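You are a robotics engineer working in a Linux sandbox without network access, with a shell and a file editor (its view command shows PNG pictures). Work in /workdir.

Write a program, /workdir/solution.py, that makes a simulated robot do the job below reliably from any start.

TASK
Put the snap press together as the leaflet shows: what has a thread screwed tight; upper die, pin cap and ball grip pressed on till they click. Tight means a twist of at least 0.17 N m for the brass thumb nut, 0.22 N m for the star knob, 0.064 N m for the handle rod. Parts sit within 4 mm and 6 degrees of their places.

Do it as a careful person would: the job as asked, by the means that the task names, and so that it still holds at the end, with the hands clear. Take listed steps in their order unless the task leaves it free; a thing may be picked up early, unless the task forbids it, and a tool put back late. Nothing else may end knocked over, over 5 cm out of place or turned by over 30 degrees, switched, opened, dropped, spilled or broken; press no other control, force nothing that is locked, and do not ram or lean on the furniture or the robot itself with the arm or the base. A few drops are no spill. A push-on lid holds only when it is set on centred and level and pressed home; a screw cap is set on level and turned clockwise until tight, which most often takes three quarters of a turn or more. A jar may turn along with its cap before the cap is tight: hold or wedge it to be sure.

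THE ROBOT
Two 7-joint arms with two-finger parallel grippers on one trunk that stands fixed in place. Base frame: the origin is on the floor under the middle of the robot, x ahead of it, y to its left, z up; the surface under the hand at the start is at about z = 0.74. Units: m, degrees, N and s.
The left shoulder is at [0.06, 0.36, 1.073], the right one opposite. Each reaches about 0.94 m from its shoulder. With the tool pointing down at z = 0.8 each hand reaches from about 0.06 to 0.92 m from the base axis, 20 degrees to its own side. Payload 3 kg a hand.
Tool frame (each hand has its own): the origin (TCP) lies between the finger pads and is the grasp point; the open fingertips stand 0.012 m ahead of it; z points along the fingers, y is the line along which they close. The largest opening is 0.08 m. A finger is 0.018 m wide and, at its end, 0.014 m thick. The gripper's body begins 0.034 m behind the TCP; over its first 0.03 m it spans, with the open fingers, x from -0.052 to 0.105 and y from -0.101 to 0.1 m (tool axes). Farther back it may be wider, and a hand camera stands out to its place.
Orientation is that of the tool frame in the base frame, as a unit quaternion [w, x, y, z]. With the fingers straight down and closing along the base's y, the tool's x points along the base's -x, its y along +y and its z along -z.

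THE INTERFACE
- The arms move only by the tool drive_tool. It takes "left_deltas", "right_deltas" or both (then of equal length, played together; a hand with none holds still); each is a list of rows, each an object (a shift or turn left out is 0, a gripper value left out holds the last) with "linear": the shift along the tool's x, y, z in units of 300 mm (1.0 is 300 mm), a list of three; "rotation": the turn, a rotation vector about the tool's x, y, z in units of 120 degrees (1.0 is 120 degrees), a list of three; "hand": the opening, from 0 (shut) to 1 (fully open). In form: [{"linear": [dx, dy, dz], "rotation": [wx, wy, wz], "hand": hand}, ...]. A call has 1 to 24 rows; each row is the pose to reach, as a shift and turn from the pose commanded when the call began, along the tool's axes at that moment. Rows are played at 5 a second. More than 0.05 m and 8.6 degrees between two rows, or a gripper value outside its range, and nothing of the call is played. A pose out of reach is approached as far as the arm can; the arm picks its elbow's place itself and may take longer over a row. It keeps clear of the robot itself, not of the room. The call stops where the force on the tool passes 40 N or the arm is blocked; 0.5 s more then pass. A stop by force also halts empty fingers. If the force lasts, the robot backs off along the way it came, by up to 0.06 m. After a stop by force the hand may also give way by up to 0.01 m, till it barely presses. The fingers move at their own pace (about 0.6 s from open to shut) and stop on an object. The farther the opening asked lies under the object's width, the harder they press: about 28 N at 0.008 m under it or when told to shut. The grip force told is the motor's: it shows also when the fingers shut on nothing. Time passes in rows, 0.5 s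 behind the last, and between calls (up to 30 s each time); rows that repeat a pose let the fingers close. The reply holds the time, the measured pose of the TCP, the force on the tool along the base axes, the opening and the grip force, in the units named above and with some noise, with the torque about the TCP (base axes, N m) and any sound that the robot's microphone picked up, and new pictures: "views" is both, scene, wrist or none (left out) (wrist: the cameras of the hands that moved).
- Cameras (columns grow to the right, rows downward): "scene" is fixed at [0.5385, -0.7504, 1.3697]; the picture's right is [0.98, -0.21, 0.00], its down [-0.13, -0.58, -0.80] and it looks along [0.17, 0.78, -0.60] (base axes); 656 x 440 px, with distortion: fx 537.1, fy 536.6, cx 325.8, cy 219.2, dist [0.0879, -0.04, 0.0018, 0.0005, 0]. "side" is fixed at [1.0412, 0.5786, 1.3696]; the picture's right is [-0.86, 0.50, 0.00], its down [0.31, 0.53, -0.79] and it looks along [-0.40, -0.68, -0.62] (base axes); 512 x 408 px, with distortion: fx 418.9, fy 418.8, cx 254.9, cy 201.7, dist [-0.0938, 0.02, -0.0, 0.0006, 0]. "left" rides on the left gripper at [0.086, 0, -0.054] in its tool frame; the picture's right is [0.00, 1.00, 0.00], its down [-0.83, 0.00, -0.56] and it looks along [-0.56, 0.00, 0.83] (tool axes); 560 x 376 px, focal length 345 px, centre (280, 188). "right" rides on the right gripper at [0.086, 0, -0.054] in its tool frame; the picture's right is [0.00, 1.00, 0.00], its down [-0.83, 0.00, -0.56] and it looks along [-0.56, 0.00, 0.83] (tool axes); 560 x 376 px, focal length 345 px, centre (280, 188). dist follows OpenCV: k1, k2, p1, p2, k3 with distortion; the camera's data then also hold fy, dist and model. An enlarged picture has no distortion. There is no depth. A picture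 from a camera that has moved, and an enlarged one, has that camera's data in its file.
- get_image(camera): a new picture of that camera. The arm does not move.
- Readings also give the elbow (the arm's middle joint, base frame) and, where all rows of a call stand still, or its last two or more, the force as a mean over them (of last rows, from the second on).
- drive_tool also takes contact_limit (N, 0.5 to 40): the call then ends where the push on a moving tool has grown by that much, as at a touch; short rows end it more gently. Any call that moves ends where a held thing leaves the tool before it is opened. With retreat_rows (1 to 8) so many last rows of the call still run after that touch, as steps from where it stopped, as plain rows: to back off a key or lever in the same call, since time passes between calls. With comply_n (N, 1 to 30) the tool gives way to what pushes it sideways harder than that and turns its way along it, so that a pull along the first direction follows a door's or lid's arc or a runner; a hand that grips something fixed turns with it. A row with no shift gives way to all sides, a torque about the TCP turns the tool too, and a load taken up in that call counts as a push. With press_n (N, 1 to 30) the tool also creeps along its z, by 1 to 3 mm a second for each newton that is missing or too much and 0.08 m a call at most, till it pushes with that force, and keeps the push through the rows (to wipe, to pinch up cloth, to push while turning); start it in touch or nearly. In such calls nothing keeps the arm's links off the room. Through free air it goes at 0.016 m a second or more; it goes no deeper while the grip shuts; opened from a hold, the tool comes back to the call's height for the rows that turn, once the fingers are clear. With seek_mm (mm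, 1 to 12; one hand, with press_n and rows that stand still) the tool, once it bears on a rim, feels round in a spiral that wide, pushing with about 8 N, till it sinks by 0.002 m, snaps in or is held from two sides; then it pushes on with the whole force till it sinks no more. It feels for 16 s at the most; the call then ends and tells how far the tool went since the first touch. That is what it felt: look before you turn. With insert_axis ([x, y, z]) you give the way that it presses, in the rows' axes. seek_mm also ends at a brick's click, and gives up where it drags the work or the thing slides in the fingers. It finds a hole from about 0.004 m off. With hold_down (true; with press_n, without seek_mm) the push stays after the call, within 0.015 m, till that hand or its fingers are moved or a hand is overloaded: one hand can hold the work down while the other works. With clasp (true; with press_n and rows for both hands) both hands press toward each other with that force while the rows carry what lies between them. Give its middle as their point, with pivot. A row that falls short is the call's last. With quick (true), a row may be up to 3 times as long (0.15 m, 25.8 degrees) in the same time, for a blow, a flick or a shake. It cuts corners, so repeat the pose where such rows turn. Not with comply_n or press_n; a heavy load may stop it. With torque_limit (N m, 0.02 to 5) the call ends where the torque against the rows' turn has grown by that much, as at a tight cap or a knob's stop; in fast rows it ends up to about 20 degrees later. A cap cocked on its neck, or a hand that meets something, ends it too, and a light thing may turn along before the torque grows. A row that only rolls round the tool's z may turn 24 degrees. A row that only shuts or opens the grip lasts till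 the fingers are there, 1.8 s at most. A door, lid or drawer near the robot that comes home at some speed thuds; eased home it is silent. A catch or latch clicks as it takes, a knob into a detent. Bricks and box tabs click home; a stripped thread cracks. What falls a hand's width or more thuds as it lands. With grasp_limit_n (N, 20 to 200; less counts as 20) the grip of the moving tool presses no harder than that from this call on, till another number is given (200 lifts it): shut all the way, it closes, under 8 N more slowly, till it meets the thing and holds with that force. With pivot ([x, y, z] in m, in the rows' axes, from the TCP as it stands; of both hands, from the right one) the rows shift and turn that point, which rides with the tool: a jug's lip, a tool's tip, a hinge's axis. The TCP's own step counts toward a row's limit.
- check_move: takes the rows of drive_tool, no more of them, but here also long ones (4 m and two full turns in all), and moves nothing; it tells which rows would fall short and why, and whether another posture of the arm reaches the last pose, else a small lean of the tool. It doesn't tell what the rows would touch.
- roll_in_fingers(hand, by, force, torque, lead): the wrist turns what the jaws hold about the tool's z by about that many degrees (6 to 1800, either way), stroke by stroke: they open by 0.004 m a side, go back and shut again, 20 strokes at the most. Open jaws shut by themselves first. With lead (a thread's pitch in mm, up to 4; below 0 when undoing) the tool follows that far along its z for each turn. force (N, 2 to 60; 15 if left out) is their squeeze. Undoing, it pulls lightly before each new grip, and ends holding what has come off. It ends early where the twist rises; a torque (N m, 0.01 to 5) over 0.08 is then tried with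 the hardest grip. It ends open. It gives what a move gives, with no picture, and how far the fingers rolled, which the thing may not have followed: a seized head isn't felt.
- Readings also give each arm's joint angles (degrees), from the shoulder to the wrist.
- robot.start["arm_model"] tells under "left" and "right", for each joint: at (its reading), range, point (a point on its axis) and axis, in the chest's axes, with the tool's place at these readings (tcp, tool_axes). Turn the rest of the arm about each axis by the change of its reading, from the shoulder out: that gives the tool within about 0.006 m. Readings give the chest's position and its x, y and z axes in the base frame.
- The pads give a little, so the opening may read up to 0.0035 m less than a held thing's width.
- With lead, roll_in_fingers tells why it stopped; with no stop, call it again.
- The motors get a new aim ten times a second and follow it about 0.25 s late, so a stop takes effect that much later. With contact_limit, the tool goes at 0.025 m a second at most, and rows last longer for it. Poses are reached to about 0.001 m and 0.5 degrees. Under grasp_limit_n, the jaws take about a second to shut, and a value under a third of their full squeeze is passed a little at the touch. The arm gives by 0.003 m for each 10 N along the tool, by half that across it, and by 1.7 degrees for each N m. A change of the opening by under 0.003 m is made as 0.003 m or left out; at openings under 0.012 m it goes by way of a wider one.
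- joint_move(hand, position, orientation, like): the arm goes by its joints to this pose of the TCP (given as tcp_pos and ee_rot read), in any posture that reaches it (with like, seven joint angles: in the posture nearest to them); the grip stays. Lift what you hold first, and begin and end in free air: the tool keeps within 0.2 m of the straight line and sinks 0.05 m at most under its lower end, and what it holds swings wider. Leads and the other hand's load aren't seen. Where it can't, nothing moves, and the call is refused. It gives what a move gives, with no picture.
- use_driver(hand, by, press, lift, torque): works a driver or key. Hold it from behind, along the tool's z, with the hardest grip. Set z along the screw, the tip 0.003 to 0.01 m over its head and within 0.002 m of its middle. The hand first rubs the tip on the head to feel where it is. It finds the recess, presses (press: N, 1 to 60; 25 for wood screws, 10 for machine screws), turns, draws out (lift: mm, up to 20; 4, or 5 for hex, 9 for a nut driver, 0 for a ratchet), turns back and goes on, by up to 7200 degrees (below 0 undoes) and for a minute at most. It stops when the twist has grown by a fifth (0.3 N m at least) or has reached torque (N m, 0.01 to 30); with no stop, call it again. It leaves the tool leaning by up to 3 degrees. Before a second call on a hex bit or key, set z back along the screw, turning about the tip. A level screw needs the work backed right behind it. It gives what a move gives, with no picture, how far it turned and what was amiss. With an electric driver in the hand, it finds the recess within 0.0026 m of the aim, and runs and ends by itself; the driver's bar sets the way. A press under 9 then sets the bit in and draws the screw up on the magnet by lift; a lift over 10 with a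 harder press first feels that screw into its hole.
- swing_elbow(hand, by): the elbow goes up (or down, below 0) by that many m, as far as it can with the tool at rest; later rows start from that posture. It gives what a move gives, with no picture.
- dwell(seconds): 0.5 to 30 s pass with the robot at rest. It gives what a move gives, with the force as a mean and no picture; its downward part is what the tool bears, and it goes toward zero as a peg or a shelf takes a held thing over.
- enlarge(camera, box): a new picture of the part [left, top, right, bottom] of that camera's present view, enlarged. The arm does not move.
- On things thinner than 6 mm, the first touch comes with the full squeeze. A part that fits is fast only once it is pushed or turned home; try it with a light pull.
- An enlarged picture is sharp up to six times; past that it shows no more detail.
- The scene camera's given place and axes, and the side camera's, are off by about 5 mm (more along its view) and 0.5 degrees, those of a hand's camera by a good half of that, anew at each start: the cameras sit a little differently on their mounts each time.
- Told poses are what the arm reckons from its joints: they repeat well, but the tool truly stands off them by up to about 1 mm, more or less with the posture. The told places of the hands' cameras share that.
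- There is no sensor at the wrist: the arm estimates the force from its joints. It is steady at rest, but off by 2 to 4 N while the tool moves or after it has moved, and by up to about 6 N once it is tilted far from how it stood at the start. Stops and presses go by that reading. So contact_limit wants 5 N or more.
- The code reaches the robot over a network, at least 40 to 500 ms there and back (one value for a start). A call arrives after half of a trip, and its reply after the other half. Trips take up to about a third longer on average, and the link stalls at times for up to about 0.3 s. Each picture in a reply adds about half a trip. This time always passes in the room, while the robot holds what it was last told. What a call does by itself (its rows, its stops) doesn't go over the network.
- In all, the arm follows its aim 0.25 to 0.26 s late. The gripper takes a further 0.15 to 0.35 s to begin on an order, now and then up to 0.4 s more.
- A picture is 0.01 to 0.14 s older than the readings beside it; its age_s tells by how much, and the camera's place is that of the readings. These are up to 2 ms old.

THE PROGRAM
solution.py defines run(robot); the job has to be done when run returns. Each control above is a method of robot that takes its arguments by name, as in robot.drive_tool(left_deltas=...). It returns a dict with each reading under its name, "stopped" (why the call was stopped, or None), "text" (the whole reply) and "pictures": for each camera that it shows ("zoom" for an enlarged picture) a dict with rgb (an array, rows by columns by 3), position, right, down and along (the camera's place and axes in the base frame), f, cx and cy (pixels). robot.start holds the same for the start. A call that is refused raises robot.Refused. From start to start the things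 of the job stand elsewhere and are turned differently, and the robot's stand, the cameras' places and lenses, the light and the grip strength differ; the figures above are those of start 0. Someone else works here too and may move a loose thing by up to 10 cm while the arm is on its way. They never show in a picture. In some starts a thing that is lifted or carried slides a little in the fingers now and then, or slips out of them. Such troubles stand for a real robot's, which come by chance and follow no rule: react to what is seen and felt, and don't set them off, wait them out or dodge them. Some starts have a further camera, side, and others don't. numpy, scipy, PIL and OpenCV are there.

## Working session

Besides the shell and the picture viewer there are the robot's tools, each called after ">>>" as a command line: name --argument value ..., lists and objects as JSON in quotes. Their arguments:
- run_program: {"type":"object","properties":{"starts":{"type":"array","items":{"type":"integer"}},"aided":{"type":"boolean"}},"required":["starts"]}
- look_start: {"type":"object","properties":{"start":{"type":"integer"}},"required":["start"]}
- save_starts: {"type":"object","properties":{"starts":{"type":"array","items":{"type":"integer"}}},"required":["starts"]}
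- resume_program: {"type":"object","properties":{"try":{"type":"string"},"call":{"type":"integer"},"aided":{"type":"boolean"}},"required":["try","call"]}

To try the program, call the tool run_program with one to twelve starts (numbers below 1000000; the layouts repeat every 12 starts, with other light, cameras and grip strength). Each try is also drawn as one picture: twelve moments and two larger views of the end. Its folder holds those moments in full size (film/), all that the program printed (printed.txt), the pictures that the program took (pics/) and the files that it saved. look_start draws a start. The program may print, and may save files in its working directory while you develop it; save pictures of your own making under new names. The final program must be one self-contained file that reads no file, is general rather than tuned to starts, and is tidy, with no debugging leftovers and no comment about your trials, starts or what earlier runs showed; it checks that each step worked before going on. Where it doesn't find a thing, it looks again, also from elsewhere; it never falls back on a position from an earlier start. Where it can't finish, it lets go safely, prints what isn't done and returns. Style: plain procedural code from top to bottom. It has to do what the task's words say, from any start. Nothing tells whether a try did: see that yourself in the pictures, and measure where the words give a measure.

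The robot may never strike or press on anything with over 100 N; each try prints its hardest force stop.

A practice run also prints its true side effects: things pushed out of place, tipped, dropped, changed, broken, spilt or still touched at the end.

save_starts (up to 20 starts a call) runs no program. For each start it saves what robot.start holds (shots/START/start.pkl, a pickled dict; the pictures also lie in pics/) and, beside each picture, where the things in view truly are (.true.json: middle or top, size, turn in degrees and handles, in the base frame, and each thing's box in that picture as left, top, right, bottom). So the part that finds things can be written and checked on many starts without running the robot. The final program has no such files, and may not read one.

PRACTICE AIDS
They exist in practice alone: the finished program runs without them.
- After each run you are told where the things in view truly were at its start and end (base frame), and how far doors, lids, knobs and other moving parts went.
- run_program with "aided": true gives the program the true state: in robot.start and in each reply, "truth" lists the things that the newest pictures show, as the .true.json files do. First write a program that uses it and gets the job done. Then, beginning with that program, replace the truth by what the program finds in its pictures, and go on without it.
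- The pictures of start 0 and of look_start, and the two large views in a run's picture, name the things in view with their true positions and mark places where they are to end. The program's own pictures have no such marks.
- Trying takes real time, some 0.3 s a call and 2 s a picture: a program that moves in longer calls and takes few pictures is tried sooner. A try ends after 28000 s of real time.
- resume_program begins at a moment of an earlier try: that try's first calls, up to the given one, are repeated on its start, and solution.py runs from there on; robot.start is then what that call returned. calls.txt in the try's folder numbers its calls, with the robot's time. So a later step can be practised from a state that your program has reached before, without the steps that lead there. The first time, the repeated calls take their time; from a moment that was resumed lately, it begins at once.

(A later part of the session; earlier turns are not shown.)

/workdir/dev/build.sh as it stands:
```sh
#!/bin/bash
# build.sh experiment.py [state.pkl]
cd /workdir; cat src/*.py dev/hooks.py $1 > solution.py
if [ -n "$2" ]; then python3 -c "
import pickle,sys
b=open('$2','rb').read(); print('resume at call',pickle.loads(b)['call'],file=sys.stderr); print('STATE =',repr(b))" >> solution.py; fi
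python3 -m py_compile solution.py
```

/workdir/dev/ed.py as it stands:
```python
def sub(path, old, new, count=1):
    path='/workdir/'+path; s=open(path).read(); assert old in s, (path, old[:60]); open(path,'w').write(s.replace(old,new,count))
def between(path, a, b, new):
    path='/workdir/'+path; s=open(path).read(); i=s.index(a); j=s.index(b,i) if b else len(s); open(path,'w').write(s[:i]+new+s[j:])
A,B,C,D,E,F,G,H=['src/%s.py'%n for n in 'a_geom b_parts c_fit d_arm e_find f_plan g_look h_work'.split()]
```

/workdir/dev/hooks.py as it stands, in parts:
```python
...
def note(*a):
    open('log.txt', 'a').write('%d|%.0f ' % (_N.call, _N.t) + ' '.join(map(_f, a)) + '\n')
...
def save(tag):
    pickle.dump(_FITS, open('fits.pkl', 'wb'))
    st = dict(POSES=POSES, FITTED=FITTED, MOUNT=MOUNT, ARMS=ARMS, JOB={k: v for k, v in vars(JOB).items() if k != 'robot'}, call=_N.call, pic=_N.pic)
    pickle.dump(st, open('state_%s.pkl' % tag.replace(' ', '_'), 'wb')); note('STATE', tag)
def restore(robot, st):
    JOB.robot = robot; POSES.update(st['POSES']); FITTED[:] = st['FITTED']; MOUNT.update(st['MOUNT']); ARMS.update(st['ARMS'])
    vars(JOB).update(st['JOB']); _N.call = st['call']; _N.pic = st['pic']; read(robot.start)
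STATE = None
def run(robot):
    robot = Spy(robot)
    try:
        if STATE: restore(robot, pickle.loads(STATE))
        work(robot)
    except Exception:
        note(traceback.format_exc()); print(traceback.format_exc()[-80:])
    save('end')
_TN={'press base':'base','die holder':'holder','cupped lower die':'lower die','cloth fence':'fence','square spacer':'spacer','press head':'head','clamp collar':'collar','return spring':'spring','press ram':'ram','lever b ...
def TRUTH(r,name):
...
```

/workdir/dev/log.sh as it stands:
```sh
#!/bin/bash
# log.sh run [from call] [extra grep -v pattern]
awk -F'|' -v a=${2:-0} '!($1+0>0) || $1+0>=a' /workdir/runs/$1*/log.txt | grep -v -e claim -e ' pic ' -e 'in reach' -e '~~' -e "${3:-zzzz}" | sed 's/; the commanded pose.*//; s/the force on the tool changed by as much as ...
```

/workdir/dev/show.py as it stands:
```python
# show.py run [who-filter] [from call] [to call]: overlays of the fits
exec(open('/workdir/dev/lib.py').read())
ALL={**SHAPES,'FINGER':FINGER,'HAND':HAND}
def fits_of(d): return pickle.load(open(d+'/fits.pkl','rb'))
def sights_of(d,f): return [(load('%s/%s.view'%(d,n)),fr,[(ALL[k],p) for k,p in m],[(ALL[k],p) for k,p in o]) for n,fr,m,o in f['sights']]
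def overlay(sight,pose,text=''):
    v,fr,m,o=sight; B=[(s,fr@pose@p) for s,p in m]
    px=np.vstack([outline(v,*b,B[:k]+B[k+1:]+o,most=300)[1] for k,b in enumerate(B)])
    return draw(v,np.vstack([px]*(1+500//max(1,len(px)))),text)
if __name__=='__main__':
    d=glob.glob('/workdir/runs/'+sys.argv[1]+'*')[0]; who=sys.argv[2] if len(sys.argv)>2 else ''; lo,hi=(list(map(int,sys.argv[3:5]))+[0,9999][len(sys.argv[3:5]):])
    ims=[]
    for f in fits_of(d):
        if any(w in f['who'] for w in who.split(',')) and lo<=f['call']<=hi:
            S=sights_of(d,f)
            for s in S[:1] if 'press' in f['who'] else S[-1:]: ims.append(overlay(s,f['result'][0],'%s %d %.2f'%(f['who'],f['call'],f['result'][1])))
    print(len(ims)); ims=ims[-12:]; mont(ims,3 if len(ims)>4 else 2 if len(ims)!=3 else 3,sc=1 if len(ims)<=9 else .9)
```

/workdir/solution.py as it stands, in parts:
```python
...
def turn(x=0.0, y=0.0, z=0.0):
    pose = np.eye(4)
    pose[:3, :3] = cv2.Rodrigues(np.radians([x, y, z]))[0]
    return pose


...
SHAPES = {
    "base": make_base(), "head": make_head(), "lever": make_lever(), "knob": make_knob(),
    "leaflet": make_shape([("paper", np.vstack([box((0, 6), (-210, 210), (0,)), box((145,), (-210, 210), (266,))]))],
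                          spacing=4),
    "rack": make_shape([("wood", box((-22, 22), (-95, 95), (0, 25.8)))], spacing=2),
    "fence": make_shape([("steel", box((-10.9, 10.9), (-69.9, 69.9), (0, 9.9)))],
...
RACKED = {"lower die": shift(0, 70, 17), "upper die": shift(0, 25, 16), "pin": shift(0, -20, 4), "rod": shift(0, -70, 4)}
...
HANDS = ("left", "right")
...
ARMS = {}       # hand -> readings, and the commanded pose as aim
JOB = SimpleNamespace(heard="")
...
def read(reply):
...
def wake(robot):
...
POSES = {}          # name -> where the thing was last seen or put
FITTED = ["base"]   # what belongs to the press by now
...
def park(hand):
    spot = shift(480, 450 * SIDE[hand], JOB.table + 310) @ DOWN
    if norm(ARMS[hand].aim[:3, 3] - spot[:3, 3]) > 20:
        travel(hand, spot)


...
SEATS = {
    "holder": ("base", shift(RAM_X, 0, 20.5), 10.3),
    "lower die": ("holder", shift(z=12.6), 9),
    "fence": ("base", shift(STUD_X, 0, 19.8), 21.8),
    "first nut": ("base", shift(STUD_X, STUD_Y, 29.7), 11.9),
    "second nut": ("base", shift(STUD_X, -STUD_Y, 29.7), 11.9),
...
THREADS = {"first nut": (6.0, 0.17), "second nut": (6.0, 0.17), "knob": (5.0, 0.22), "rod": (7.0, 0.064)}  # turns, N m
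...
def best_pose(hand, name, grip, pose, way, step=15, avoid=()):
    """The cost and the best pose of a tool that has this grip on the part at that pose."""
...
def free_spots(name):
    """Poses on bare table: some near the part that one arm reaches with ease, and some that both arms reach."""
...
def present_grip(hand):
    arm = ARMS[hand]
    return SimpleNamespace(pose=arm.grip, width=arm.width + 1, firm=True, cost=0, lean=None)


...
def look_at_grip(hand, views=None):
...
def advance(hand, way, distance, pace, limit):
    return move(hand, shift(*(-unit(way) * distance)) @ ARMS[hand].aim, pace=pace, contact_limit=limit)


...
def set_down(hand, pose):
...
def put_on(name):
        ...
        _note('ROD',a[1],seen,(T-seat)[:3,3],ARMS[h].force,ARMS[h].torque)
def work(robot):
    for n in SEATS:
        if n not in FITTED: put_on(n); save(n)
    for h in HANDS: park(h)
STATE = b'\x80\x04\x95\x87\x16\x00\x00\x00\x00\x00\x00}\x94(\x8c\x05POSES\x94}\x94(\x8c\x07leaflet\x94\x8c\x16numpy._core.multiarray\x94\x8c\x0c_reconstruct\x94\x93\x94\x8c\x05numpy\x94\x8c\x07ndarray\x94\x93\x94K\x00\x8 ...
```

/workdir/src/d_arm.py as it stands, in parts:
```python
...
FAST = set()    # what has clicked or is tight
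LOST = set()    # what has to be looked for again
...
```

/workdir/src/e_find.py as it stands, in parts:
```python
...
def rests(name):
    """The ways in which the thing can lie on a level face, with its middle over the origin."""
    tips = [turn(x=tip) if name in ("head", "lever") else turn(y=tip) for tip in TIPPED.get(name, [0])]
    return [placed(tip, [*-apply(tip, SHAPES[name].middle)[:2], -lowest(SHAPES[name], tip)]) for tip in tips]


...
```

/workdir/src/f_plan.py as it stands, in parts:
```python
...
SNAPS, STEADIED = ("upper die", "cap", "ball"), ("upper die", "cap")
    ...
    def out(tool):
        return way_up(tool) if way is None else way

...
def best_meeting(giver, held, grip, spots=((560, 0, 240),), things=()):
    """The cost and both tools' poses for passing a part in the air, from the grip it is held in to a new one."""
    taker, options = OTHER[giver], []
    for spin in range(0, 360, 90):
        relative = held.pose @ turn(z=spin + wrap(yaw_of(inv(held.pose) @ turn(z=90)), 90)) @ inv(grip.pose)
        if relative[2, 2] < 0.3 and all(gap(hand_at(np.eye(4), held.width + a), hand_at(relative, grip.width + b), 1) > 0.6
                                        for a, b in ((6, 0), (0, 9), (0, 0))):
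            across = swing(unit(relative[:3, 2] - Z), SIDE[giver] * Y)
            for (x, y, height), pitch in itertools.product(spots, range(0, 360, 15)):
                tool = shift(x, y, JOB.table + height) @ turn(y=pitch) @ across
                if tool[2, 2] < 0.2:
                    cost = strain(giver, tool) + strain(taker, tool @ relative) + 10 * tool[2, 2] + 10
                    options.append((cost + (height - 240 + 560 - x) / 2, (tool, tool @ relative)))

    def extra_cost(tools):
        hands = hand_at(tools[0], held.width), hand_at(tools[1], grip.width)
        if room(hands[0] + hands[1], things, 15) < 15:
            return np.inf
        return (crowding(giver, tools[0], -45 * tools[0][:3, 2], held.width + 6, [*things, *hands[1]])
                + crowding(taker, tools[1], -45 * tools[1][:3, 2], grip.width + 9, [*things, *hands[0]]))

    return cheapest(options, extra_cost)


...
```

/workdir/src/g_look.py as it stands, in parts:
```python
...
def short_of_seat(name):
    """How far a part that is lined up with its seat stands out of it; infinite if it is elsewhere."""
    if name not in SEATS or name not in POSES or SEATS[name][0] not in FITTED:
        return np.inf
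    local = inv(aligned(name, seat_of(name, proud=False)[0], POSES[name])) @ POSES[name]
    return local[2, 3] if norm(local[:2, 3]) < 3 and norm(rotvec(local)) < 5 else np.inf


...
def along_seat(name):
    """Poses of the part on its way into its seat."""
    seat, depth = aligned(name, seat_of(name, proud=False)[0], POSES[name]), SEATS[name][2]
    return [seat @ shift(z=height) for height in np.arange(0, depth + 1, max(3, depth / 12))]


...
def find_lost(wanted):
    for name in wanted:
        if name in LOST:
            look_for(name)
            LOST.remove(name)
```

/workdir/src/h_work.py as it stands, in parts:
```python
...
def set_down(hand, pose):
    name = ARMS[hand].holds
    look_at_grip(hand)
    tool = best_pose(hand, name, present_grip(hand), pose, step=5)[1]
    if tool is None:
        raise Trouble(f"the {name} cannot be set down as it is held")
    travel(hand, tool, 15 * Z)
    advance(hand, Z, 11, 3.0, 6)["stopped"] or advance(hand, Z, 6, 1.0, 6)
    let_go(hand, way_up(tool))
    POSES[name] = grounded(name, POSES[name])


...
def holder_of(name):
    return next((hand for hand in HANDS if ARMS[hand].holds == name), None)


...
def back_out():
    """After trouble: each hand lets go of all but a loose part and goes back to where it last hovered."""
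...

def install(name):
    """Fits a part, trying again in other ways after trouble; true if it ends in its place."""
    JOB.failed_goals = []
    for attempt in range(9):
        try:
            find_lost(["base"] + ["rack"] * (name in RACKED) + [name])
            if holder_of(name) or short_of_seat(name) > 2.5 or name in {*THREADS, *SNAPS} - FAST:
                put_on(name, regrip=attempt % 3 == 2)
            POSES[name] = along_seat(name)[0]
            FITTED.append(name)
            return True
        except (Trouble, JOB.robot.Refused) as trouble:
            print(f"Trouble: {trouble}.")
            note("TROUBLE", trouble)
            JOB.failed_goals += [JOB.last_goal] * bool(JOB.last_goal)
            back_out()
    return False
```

```bash
cd /workdir && python3 - <<'EOF'
exec(open('/workdir/dev/ed.py').read())
sub(F,'(height - 240 + 560 - x) / 2,','(height - 240 + 560 - x) / 2 + abs(y) / 12,')
sub(H,'''    name = ARMS[hand].holds
    look_at_grip(hand)
    tool =''','''    name = ARMS[hand].holds
    tool =''')
sub(H,'''    advance(hand, Z, 11, 3.0, 6)["stopped"] or advance(hand, Z, 6, 1.0, 6)
''','''    advance(hand, Z, 18, 1.5, 6)
''')
open('/workdir/src/i_run.py','w').write('''

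# ---------------------------------------------------------------- the job

def stand_clear(hand):
    """Lays down what the hand still holds, and takes the hand away."""
    name = ARMS[hand].holds
    if name:
        poses = [spot @ turn(z=yaw) @ rest for spot in free_spots(name) for rest in rests(name) for yaw in range(0, 360, 45)]
        set_down(hand, min(poses, key=lambda pose: best_pose(hand, name, present_grip(hand), pose, step=5)[0]))
    park(hand)


def run(robot):
    wake(robot)
    if any(attempt(first_look) for _ in range(3)):
        for name in SHAPES:
            attempt(find_lost, [name])
        for name in SEATS:
            JOB.failed_goals = []
            if not any(attempt(install, name, count % 3 == 2) for count in range(9)):
                break
    for hand in HANDS * 2:
        attempt(stand_clear, hand)
    undone = [name for name in SEATS if name not in FITTED]
    print("Not fitted: " + ", ".join(undone) + "." if undone else "The snap press is put together.")
''')
between(H,'def install','','''def install(name, regrip):
    """Sees to it that the part is in its place."""
    find_lost(["base"] + ["rack"] * (name in RACKED) + [name])
    if holder_of(name) or short_of_seat(name) > 2.5 or name in {*THREADS, *SNAPS} - FAST:
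        put_on(name, regrip)
    POSES[name] = along_seat(name)[0]
    FITTED.append(name)


def attempt(step, *arguments):
    """Runs a step and tells if it worked; if not, the hands back out."""
    try:
        step(*arguments)
        return True
    except (Trouble, JOB.robot.Refused) as trouble:
        print(f"Trouble: {trouble}.")
        note("TROUBLE", trouble)
        JOB.failed_goals += [JOB.last_goal] * bool(JOB.last_goal)
        back_out()
        return False
''')
s=open('/workdir/dev/hooks.py').read()
s=s.replace("st = dict(POSES=POSES,","st = dict(FAST=FAST, LOST=LOST, POSES=POSES,").replace("JOB.robot = robot; POSES","JOB.robot = robot; FAST.update(st['FAST']); LOST.update(st['LOST']); POSES")
s=s.replace("STATE = None\n","""STATE = None
real_run = run
_install = install
def install(name, regrip):
    _install(name, regrip); save(name)
_print = print
def print(*a):
    note('PRINT', *a)
    if 'Trouble' not in a[0]: _print(*a)
""")
open('/workdir/dev/hooks.py','w').write(s)
open('/workdir/dev/full.py','w').write('''
def work(robot):
    if not STATE: return real_run(robot)
    for name in SEATS:
        JOB.failed_goals = []
        if name not in FITTED and not any(attempt(install, name, count % 3 == 2) for count in range(9)): break
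    for hand in HANDS: attempt(stand_clear, hand)
''')
EOF
cat > dev/sum.sh <<'EOF'
#!/bin/bash
# sum.sh runprefix : troubles and timing
for d in /workdir/runs/$1*; do echo "== $(basename $d): $(grep -c STATE $d/log.txt) states, end $(grep STATE $d/log.txt | tail -2 | tr '\n' ' ')"; grep -h -E "TROUBLE|Traceback|Error|crack|thud|While back" $d/log.txt | cut -c1-160 | head -${2:-12}; done
EOF
chmod +x dev/sum.sh; dev/build.sh dev/full.py && python3 -m pyflakes solution.py 2>&1 | head
```

```text
python3.13: No module named pyflakes
```

>>> run_program --starts '[120,122,123,124]'

```text
start 120: the program ran to its end; ended at 1577 s after 633 calls; force stops 1, the hardest at 40 N; side effects: sp upper die is still touched; picture: runs/030_start120/film.png
truly, at the start (base frame, m): press base middle [0.747, -0.028, 0.818], turned -84.0 degrees; die holder middle [0.715, -0.159, 0.75], turned -109.0 degrees; cupped lower die middle [0.831, -0.232, 0.767], turned -100.0 degrees; cloth fence middle [0.576, -0.148, 0.745], turned -93.0 degrees; square spacer middle [0.904, 0.124, 0.757], turned -77.0 degrees; press head middle [0.612, 0.147, 0.787], turned -77.0 degrees; clamp collar middle [0.887, 0.184, 0.744], turned -87.0 degrees; return spring middle [0.801, 0.182, 0.752], turned -82.0 degrees; press ram middle [0.69, 0.293, 0.78], turned -87.0 degrees; lever block middle [0.6, 0.264, 0.758], turned -86.0 degrees; pivot pin middle [0.815, -0.321, 0.772], turned -100.0 degrees; brass thumb nut middle [0.591, -0.042, 0.747], turned -92.0 degrees; brass thumb nut middle [0.63, -0.157, 0.747], turned -89.0 degrees; star knob middle [0.706, 0.237, 0.75], turned -72.0 degrees; brass upper die middle [0.823, -0.276, 0.769], turned -100.0 degrees;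 pin cap middle [0.708, -0.291, 0.747], turned -110.0 degrees
truly, at the end (base frame, m): press base middle [0.746, -0.028, 0.818], turned -84.0 degrees; die holder middle [0.702, -0.032, 0.771], turned -108.0 degrees; cupped lower die middle [0.702, -0.031, 0.783], turned -89.0 degrees; cloth fence middle [0.733, -0.028, 0.765], turned -84.0 degrees; square spacer middle [0.796, -0.023, 0.822], turned -84.0 degrees; press head middle [0.749, -0.027, 0.887], turned -84.0 degrees; clamp collar middle [0.796, -0.023, 0.879], turned -77.0 degrees; return spring middle [0.702, -0.032, 0.887], turned -32.0 degrees; press ram middle [0.702, -0.032, 0.869], turned 65.0 degrees; lever block middle [0.6, 0.264, 0.758], turned -86.0 degrees; pivot pin middle [0.815, -0.321, 0.772], turned -100.0 degrees; brass thumb nut middle [0.739, -0.081, 0.777], turned -91.0 degrees; brass thumb nut middle [0.728, 0.023, 0.777], turned -2.0 degrees; star knob middle [0.796, -0.023, 0.893], turned 118.0 degrees; brass upper die middle [0.561, 0.084, 0.747], turned 2.0 degrees; pin cap middle [0.708, -0.291, 0.747], turned -110.0 degrees
Not fitted: upper die, lever, pin, cap, rod, ball.

start 122: the program ran to its end; ended at 1428 s after 625 calls; force stops 0; side effects: none; picture: runs/030_start122/film.png
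truly, at the start (base frame, m): press base middle [0.742, 0.014, 0.818], turned -75.0 degrees; die holder middle [0.717, -0.163, 0.75], turned -62.0 degrees; cupped lower die middle [0.861, -0.202, 0.767], turned -111.0 degrees; cloth fence middle [0.568, -0.131, 0.745], turned -84.0 degrees; square spacer middle [0.805, 0.157, 0.757], turned -120.0 degrees; press head middle [0.636, 0.172, 0.787], turned -74.0 degrees; clamp collar middle [0.91, 0.154, 0.744], turned -123.0 degrees; return spring middle [0.821, 0.271, 0.752], turned -113.0 degrees; press ram middle [0.874, 0.28, 0.78], turned -57.0 degrees; lever block middle [0.6, 0.265, 0.758], turned -99.0 degrees; pivot pin middle [0.829, -0.286, 0.772], turned -111.0 degrees; brass thumb nut middle [0.635, -0.164, 0.747], turned -70.0 degrees; brass thumb nut middle [0.634, -0.215, 0.747], turned -104.0 degrees; star knob middle [0.836, 0.218, 0.75], turned -71.0 degrees; brass upper die middle [0.845, -0.244, 0.769], turned -111.0 degrees; pin cap middle [0.699, -0.337, 0.747], turned -57.0 degrees
truly, at the end (base frame, m): press base middle [0.742, 0.014, 0.818], turned -75.0 degrees; die holder middle [0.699, 0.003, 0.771], turned -53.0 degrees; cupped lower die middle [0.699, 0.003, 0.783], turned -87.0 degrees; cloth fence middle [0.73, 0.01, 0.765], turned -75.0 degrees; square spacer middle [0.79, 0.026, 0.822], turned -165.0 degrees; press head middle [0.744, 0.014, 0.887], turned -75.0 degrees; clamp collar middle [0.791, 0.026, 0.879], turned 149.0 degrees; return spring middle [0.699, 0.003, 0.887], turned -147.0 degrees; press ram middle [0.699, 0.002, 0.869], turned 52.0 degrees; lever block middle [0.6, 0.265, 0.758], turned -99.0 degrees; pivot pin middle [0.829, -0.286, 0.772], turned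 -111.0 degrees; brass thumb nut middle [0.743, -0.04, 0.777], turned -50.0 degrees; brass thumb nut middle [0.716, 0.061, 0.777], turned -170.0 degrees; star knob middle [0.791, 0.026, 0.893], turned 180.0 degrees; brass upper die middle [0.589, -0.18, 0.746], turned 0.0 degrees; pin cap middle [0.699, -0.337, 0.747], turned -57.0 degrees
Not fitted: upper die, lever, pin, cap, rod, ball.

start 123: the program ran to its end; ended at 1547 s after 636 calls; force stops 1, the hardest at 40 N; side effects: none; picture: runs/030_start123/film.png
truly, at the start (base frame, m): press base middle [0.742, 0.099, 0.818], turned -91.0 degrees; die holder middle [0.867, -0.023, 0.75], turned -98.0 degrees; cupped lower die middle [0.805, -0.115, 0.767], turned -76.0 degrees; cloth fence middle [0.594, -0.087, 0.745], turned -96.0 degrees; square spacer middle [0.923, 0.209, 0.757], turned -76.0 degrees; press head middle [0.668, 0.244, 0.787], turned -88.0 degrees; clamp collar middle [0.93, 0.336, 0.744], turned -62.0 degrees; return spring middle [0.804, 0.308, 0.752], turned -122.0 degrees; press ram middle [0.685, 0.348, 0.78], turned -88.0 degrees; lever block middle [0.62, 0.348, 0.758], turned -99.0 degrees; pivot pin middle [0.827, -0.202, 0.772], turned -76.0 degrees; brass thumb nut middle [0.776, -0.022, 0.747], turned -91.0 degrees; brass thumb nut middle [0.717, -0.18, 0.747], turned -98.0 degrees; star knob middle [0.767, 0.413, 0.75], turned -122.0 degrees; brass upper die middle [0.816, -0.159, 0.769], turned -76.0 degrees; pin cap middle [0.548, -0.114, 0.747], turned -88.0 degrees
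truly, at the end (base frame, m): press base middle [0.742, 0.099, 0.818], turned -91.0 degrees; die holder middle [0.697, 0.1, 0.771], turned -44.0 degrees; cupped lower die middle [0.697, 0.1, 0.783], turned -76.0 degrees; cloth fence middle [0.729, 0.099, 0.765], turned -91.0 degrees; square spacer middle [0.792, 0.099, 0.822], turned 179.0 degrees; press head middle [0.745, 0.099, 0.887], turned -91.0 degrees; clamp collar middle [0.792, 0.098, 0.879], turned -79.0 degrees; return spring middle [0.697, 0.1, 0.887], turned -93.0 degrees; press ram middle [0.698, 0.1, 0.869], turned 57.0 degrees; lever block middle [0.62, 0.348, 0.758], turned -99.0 degrees; pivot pin middle [0.827, -0.203, 0.772], turned -76.0 degrees; brass thumb nut middle [0.73, 0.151, 0.777], turned -53.0 degrees; brass thumb nut middle [0.729, 0.047, 0.777], turned -94.0 degrees; star knob middle [0.792, 0.099, 0.893], turned -178.0 degrees; brass upper die middle [0.65, -0.198, 0.746], turned 135.0 degrees; pin cap middle [0.548, -0.114, 0.747], turned -88.0 degrees
Not fitted: upper die, lever, pin, cap, rod, ball.

start 124: the program ran to its end; ended at 1620 s after 681 calls; force stops 0; side effects: none; picture: runs/030_start124/film.png
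truly, at the start (base frame, m): press base middle [0.73, -0.012, 0.818], turned -78.0 degrees; die holder middle [0.749, -0.168, 0.75], turned -61.0 degrees; cupped lower die middle [0.83, -0.189, 0.767], turned -92.0 degrees; cloth fence middle [0.581, -0.272, 0.745], turned -94.0 degrees; square spacer middle [0.872, 0.101, 0.757], turned -79.0 degrees; press head middle [0.644, 0.165, 0.787], turned -68.0 degrees; clamp collar middle [0.88, 0.175, 0.744], turned -107.0 degrees; return spring middle [0.811, 0.183, 0.752], turned -109.0 degrees; press ram middle [0.688, 0.323, 0.78], turned -117.0 degrees; lever block middle [0.651, 0.246, 0.758], turned -112.0 degrees; pivot pin middle [0.827, -0.279, 0.772], turned -92.0 degrees; brass thumb nut middle [0.565, -0.067, 0.747], turned -99.0 degrees; brass thumb nut middle [0.646, -0.151, 0.747], turned -125.0 degrees; star knob middle [0.879, 0.278, 0.75], turned -95.0 degrees; brass upper die middle [0.828, -0.234, 0.769], turned -92.0 degrees; pin cap middle [0.702, -0.289, 0.747], turned -90.0 degrees
truly, at the end (base frame, m): press base middle [0.73, -0.011, 0.818], turned -78.0 degrees; die holder middle [0.687, -0.021, 0.771], turned -54.0 degrees; cupped lower die middle [0.686, -0.021, 0.783], turned -81.0 degrees; cloth fence middle [0.717, -0.014, 0.765], turned -77.0 degrees; square spacer middle [0.779, 0.0, 0.822], turned -168.0 degrees; press head middle [0.732, -0.01, 0.887], turned -78.0 degrees; clamp collar middle [0.779, 0.0, 0.879], turned 175.0 degrees; return spring middle [0.686, -0.019, 0.887], turned -51.0 degrees; press ram middle [0.686, -0.019, 0.869], turned 95.0 degrees; lever block middle [0.651, 0.246, 0.758], turned -112.0 degrees; pivot pin middle [0.827, -0.279, 0.772], turned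 -92.0 degrees; brass thumb nut middle [0.729, -0.065, 0.777], turned -92.0 degrees; brass thumb nut middle [0.706, 0.037, 0.777], turned -43.0 degrees; star knob middle [0.779, 0.0, 0.893], turned -145.0 degrees; brass upper die middle [0.59, 0.163, 0.746], turned -180.0 degrees; pin cap middle [0.702, -0.289, 0.747], turned -90.0 degrees
Not fitted: upper die, lever, pin, cap, rod, ball.
```

```bash
cd /workdir; dev/sum.sh 030; c=$(grep "STATE ram" runs/030_start122/log.txt | cut -d'|' -f1); dev/log.sh 030_start122 $c "close_in" | head -60
```

```text
== 030_start120: 12 states, end 428|933 STATE ram 633|1577 STATE end 
267|584 TROUBLE the collar does not show in its place
467|1048 TROUBLE the upper die slipped out of the fingers
521|1202 TROUBLE the right arm did not get where it was sent
565|1312 TROUBLE the upper die does not show in the hand
578|1370 TROUBLE the right arm did not get where it was sent
583|1395 TROUBLE the right arm cannot follow its way
587|1413 TROUBLE the right arm did not get where it was sent
603|1473 TROUBLE the upper die does not show in the hand
614|1532 TROUBLE the right arm did not get where it was sent
620|1554 TROUBLE the right arm did not get where it was sent
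626|1568 TROUBLE the right arm did not get where it was sent
631|1575 TROUBLE the right arm did not get where it was sent
== 030_start122: 12 states, end 406|849 STATE ram 625|1428 STATE end 
190|416 TROUBLE the grip on the spacer failed
428|932 TROUBLE the left arm cannot follow its way
458|1010 TROUBLE the upper die does not show in the hand
465|1037 TROUBLE the upper die slipped out of the fingers
509|1127 TROUBLE the upper die does not show in the hand
526|1164 TROUBLE the upper die does not show in the hand
532|1202 TROUBLE the left arm cannot follow its way
549|1240 TROUBLE the upper die does not show in the hand
566|1278 TROUBLE the upper die does not show in the hand
609|1394 TROUBLE the upper die does not show in the hand
== 030_start123: 12 states, end 410|964 STATE ram 636|1547 STATE end 
448|1083 TROUBLE the right arm did not get where it was sent
452|1092 TROUBLE the right arm did not get where it was sent
497|1203 TROUBLE the upper die does not show in the hand
514|1233 TROUBLE the upper die does not show in the hand
530|1262 TROUBLE the upper die does not show in the hand
566|1368 TROUBLE the right arm did not get where it was sent
570|1378 TROUBLE the right arm did not get where it was sent
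574|1388 TROUBLE the right arm did not get where it was sent
622|1511 TROUBLE the upper die does not show in the hand
== 030_start124: 12 states, end 416|864 STATE ram 681|1620 STATE end 
467|1000 TROUBLE the upper die does not show in the hand
487|1065 TROUBLE the upper die does not show in the hand
493|1101 TROUBLE the right arm cannot follow its way
512|1162 TROUBLE the upper die does not show in the hand
532|1229 TROUBLE the upper die does not show in the hand
576|1342 TROUBLE the upper die does not show in the hand
597|1409 TROUBLE the upper die does not show in the hand
618|1471 TROUBLE the upper die does not show in the hand
663|1577 TROUBLE the upper die does not show in the hand
406|849 press base 0.65 [-0.46 -0.04 -0.06] [-0.6   0.13 -0.1 ]
406|849 press head 0.60 [ 0.06  0.18 -0.14] [-0.   -0.   -0.09]
406|849 SEATED ram (0.76 0.74 0.28 0.16 0.11 0.11 0.16 0.16 0.19 0.19 0.14 0.16 0.20) [-0.18 -0.11  0.79 -0.2   0.45  0.  ]
406|849 STATE ram
406|849 PLAN upper die 291.86 ([ 843.01 -245.11] (right -7 13 False) (left -30 7 False) (right -14 13 True))
408|866 travel right [ 0.   -0.24  0.74] (8 59 -1 63 5 52 -35)
409|866 take upper die 0.75 [ 845.6  -243.3   755.78   -0.     -0.    -20.19] [ 2.59  1.81 -0.22 -0.   -0.    0.  ]
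412|871 gripped 11.80 13 [ 1.7 -1.9  0. ]
413|873 meet at [640.   0. 860.] [ 0.3   0.95 -0.1 ] [ 0.3  -0.95 -0.1 ]
416|887 travel right [ 0.   -0.21  0.26] (-36 77 69 109 84 18 -62)
418|891 travel left [ 0.38 -0.22 -0.45] (-56 99 75 124 18 2 -17)
419|891 grip 0.85 [ 0.14  0.39  0.28  0.23  0.32 -0.03]
419|891 grip slid 0.88 [-0.01  0.4   0.38  0.33  0.44 -0.04]
419|891 grip slid 0.88 [ 0.11  0.41  0.3   0.34  0.36 -0.06]
420|891 meeting 0.46 [-0.68  0.94 -2.38  0.13 -0.24  0.22]
420|891 both 0.69 [-0.02 -0.02  0.02  0.25 -0.09 -0.03]
423|896 gripped 5.70 7 [-1.3 -2.9 -1. ]
425|900 meet at [ 640. -200.  820.] [ 0.07 -0.8  -0.6 ] [ 0.07  0.8  -0.6 ]
426|900 check left hand would fall short: row 10, 11, 12 (row 10: the arm would meet the other arm; short by 0.009 m and 0.0 degrees; no clear posture reaches the last pose from here)
427|932 elbow (-25.20 54.90 47.90 110.60 99.30 42.20 -57.70) [ 0.28 -0.28  0.  ]
428|932 check left hand would fall short: row 10, 11, 12 (row 10: the arm would meet the other arm; short by 0.011 m and 0.0 degrees; no clear posture reaches the last pose from here)
428|932 PRINT Trouble: the left arm cannot follow its way.
428|932 TROUBLE the left arm cannot follow its way
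430|934 PLAN upper die 141.76 ((left None 6.60 False) (right -14 13 True))
430|934 meet at [640. 200. 820.] [ 0.23 -0.8  -0.56] [ 0.23  0.8  -0.56]
433|946 travel left [-0.38 -0.24 -0.22] (-27 39 36 119 75 33 -169)
435|953 travel right [-0.18 -0.2   0.58] (6 61 47 89 74 4 25)
436|953 grip 0.85 [-0.64 -0.13  0.37 -0.02 -0.11  0.01]
436|953 grip slid 0.85 [-0.76 -0.14  0.48 -0.02  0.04  0.03]
436|953 grip slid 0.84 [-0.48 -0.14  0.25 -0.02 -0.31  0.01]
437|953 meeting 0.60 [ 1.16 -0.57 -1.77 -0.06  0.96 -0.24]
437|953 both 0.78 [ 0.15  0.03 -0.11  0.04 -0.2  -0.02]
440|958 gripped 11.70 13 [-2.3 -2.1  0.4]
442|961 seating upper die [ 0.97 -0.01 -0.24] [ 0.24 -0.    0.97]
444|968 travel left [-0.08 -0.14 -0.22] (-24 8 8 121 -1 51 -16)
448|997 travel right [-0.35  0.22 -0.09] (90 99 -61 98 60 -18 -140)
448|997 hold ram 0 [-0. -0. -1.] [ 0.91  0.41 -0.  ]
451|1005 travel left [-0.36 -0.23  0.16] (4 46 36 78 -27 66 -113)
453|1005 press base 0.65 [ 0.58 -1.42  0.66] [-0.01 -0.39 -0.08]
453|1005 press head 0.64 [0.04 0.06 0.08] [-0.   -0.   -0.12]
456|1010 gripped 24.10 25 [-1.1 -0.4  0.2]
458|1010 press base 0.58 [-0.26  2.38  0.36] [ 0.06 -0.33  0.56]
458|1010 press head 0.57 [-0.05 -0.02 -0.38] [ 0.   -0.   -0.42]
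458|1010 press ram 0.00 [0. 0. 0.] [0. 0. 0.]
458|1010 grip 0.00 [-0.  0.  0.  0.  0.  0.]
458|1010 grip slid 0.00 [-3.22  0.    2.38  0.    0.    0.  ]
458|1010 grip slid 0.00 [-3.88  0.    0.95  0.    0.    0.  ]
458|1010 PRINT Trouble: the upper die does not show in the hand.
458|1010 TROUBLE the upper die does not show in the hand
461|1015 PLAN upper die 284.63 ((right None 12.70 False) (left -30 7 False) (right -14 13 True))
461|1015 meet at [ 640. -200.  820.] [ 0.08  0.8  -0.6 ] [ 0.08 -0.8  -0.6 ]
465|1037   > drive_tool {} stopped in row 20 (right hand): the held thing left the tool
465|1037 PRINT Trouble: the upper die slipped out of the fingers.
465|1037 TROUBLE the upper die slipped out of the fingers
469|1043 travel right [-0.8  -0.31  0.16] (41 15 -60 121 16 52 -28)
470|1044   > swing_elbow {'hand': 'right', 'by': 0.2} right hand out of reach, approached as far as the arm can: row 1
470|1044 elbow (30.60 11.60 -48.60 121.00 11.10 51.70 -24.30) [ 0.37  0.65 -0.27]
472|1048 travel left [0.03 0.29 0.21] (23 44 25 68 -21 75 -41)
475|1051 travel left [ 0.25 -0.6   0.37] (48 28 8 102 -24 44 71)
478|1057 travel left [-0.38  0.46 -1.42] (2 8 -20 121 4 51 -19)
```

```bash
cd /workdir && python3 dev/show.py 030_start122 look_at,hand_over 437 458; dev/log.sh 026_start97 456 | head -20;  dev/log.sh 030_start123 410 "close_in\|slid" | head -40
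```

```text
9
456|0 PLAN upper die 73.11 ((right None 12.80 True))
456|0 seating upper die [ 0.99 -0.01 -0.12] [ 0.12 -0.01  0.99]
459|999 travel right [-0.19 -0.19 -0.07] (39.10 44.60 0.70 113.40 -135.60 67.00 -15.30)
459|999 hold ram 0 [-0.  0. -1.] [ 0.91  0.41 -0.  ]
461|1004 travel left [ 0.05 -0.08 -0.17] (37.50 40.20 -8.20 78.40 5.90 61.90 -127.30)
463|1004 press base 0.64 [-2.33  1.78  0.15] [ 0.14 -0.05 -0.34]
463|1004 press head 0.60 [-0.09  0.03 -0.06] [ 0.  -0.  -0.2]
464|1007 close_in 30 [ 0.26 -0.2  -0.07] [ 0.14 -0.09 -0.12] [0.1 0.8 1.4]
465|1008 close_in 0 [-0.44 -0.6  -0.17] [ 0.11  0.02 -0.12] [0.6 1.1 1. ]
466|1009 gripped 24.30 25 [1.7 1.  1.4]
468|1009 press base 0.65 [ 2.17 -2.01 -0.35] [-0.19  0.    0.27]
468|1009 press head 0.74 [-0.28  0.44  0.19] [ 0.   -0.   -0.22]
468|1009 press ram 0.00 [0. 0. 0.] [0. 0. 0.]
468|1009 grip 0.69 [-0.42  0.05  0.57  0.   -0.18  0.07]
469|1013 close_in 12.50 [-0.65 -0.32 -0.38] [0.24 0.17 0.09] [ 1.9  1.1 -0.3]
470|1014 close_in 12 [0.05 0.68 0.22] [0.15 0.17 0.01] [ 1.7  0.5 -0.6]
471|1016 touch [ 0.25  0.08 -1.98] [ 2.6  1.8 -1.2]
472|1017 PRESS 1.50 [ 0.05 -0.02 -1.58] [ 2.2  2.4 -1.6] [1.5 1.2 2.1] (([681. -18. 825.] -46.00 180))
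473|1019 PRESS 3.00 [ 0.05 -0.22  0.42] [ 1.8  2.2 -2.2] [ 0.9 -0.4  4.2] (([682. -19. 827.] -46.00 180))
474|1020 PRESS 4.50 [ 0.15 -0.22  1.32] [ 1.8  1.9 -3.4] [ 1.8 -0.1  4.9] (([682. -19. 828.] -46.00 180))
410|964 press base 0.61 [-0.2   0.14  0.23] [-0.5  -0.08 -0.11]
410|964 press head 0.55 [-0.11  0.2   0.18] [-0.   -0.   -1.35]
410|964 SEATED ram (0.68 0.67 0.24 0.15 0.08 0.10 0.14 0.14 0.16 0.17 0.16 0.19 0.19) [-0.05  0.08  1.21  0.09  0.09 -0.  ]
410|964 STATE ram
410|964 PLAN upper die 299.91 ([ 814.85 -161.92] (right 0 13 False) (left -21 7 False) (right -7 13 True))
412|983 travel right [0.84 0.21 0.2 ] (17 62 -5 57 5 61 -47)
413|983 take upper die 0.71 [ 815.6  -160.14  755.88   -0.     -0.     14.5 ] [ 0.75  1.78 -0.12 -0.   -0.   -0.  ]
416|988 gripped 11.70 13 [-2.   0.5  2.2]
417|990 meet at [ 640. -100.  860.] [ 0.18  0.98 -0.03] [ 0.18 -0.98 -0.03]
419|1002 travel right [ 0.19  0.7  -0.5 ] (-30 52 42 112 85 55 -57)
421|1009 travel left [ 0.11 -0.15  0.29] (-36 85 71 107 61 20 -53)
422|1009 grip 0.79 [-0.62  0.5  -0.3   0.   -0.05  0.  ]
423|1009 meeting 0.39 [0.53 0.14 1.01 0.33 0.21 0.16]
423|1009 both 0.61 [ 0.07 -0.07 -0.04  0.29 -0.16  0.  ]
426|1015 gripped 5.40 7 [ 1.6  0.7 -0.3]
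428|1018 meet at [ 640. -100.  820.] [ 0.24 -0.79 -0.57] [ 0.24  0.79 -0.57]
430|1023 travel right [-0.21  0.6   0.8 ] (-35 8 20 121 -4 51 -14)
433|1034 travel left [-0.24 -0.56  0.84] (-10 70 59 101 35 -7 -132)
435|1038 travel right [0.16 0.15 0.09] (-38 49 55 121 64 16 16)
436|1038 grip 0.76 [-0.12 -0.06 -0.06 -0.08  0.21  0.03]
437|1038 meeting 0.49 [-0.93  0.49  1.03 -0.08  1.17 -0.17]
437|1038 both 0.72 [ 0.12 -0.04 -0.07 -0.11 -0.19  0.04]
440|1044 gripped 11.60 13 [0.7 1.6 1.5]
442|1048 seating upper die [ 0.96  0.24 -0.12] [0.12 0.03 0.99]
444|1055 travel left [ 0.56  0.04 -0.16] (-31 8 15 121 -3 51 -15)
448|1083   > drive_tool {} the right wrist leant on something, up to 47 N | hardest press of base, trunk or arm so far: 46 N | stops so far: 1 | stopped in row 18 (right hand): the arm was blocked (hand on something outside)
448|1083 travel right [-17.14 -15.99   0.16] (85 99 -57 84 62 -32 -151)
448|1083 PRINT Trouble: the right arm did not get where it was sent.
448|1083 TROUBLE the right arm did not get where it was sent
449|1084   > drive_tool {} the right wrist leant on something, up to 32 N | hardest press of base, trunk or arm so far: 46 N | stops so far: 1
450|1086   > drive_tool {} the right wrist leant on something, up to 19 N | hardest press of base, trunk or arm so far: 46 N | stops so far: 1
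450|1086 PLAN upper die 102.78 ((right None 12.60 True))
450|1086 seating upper die [ 0.96  0.24 -0.12] [0.12 0.03 0.99]
452|1092   > drive_tool {} the right wrist leant on something, up to 34 N | hardest press of base, trunk or arm so far: 46 N | stops so far: 2 | stopped in row 4 (right hand): the arm was blocked
452|1092 travel right [-17.34 -13.89  -1.54] (85 99 -56 86 59 -32 -149)
452|1092 PRINT Trouble: the right arm did not get where it was sent.
452|1092 TROUBLE the right arm did not get where it was sent
453|1094   > drive_tool {} the right wrist leant on something, up to 4 N | hardest press of base, trunk or arm so far: 46 N | stops so far: 2
454|1095   > drive_tool {} hardest press of base, trunk or arm so far: 46 N | stops so far: 2
454|1095 PLAN upper die 300.00 ((right None 12.60 False) (left -30 7 False) (right -14 13 True))
```

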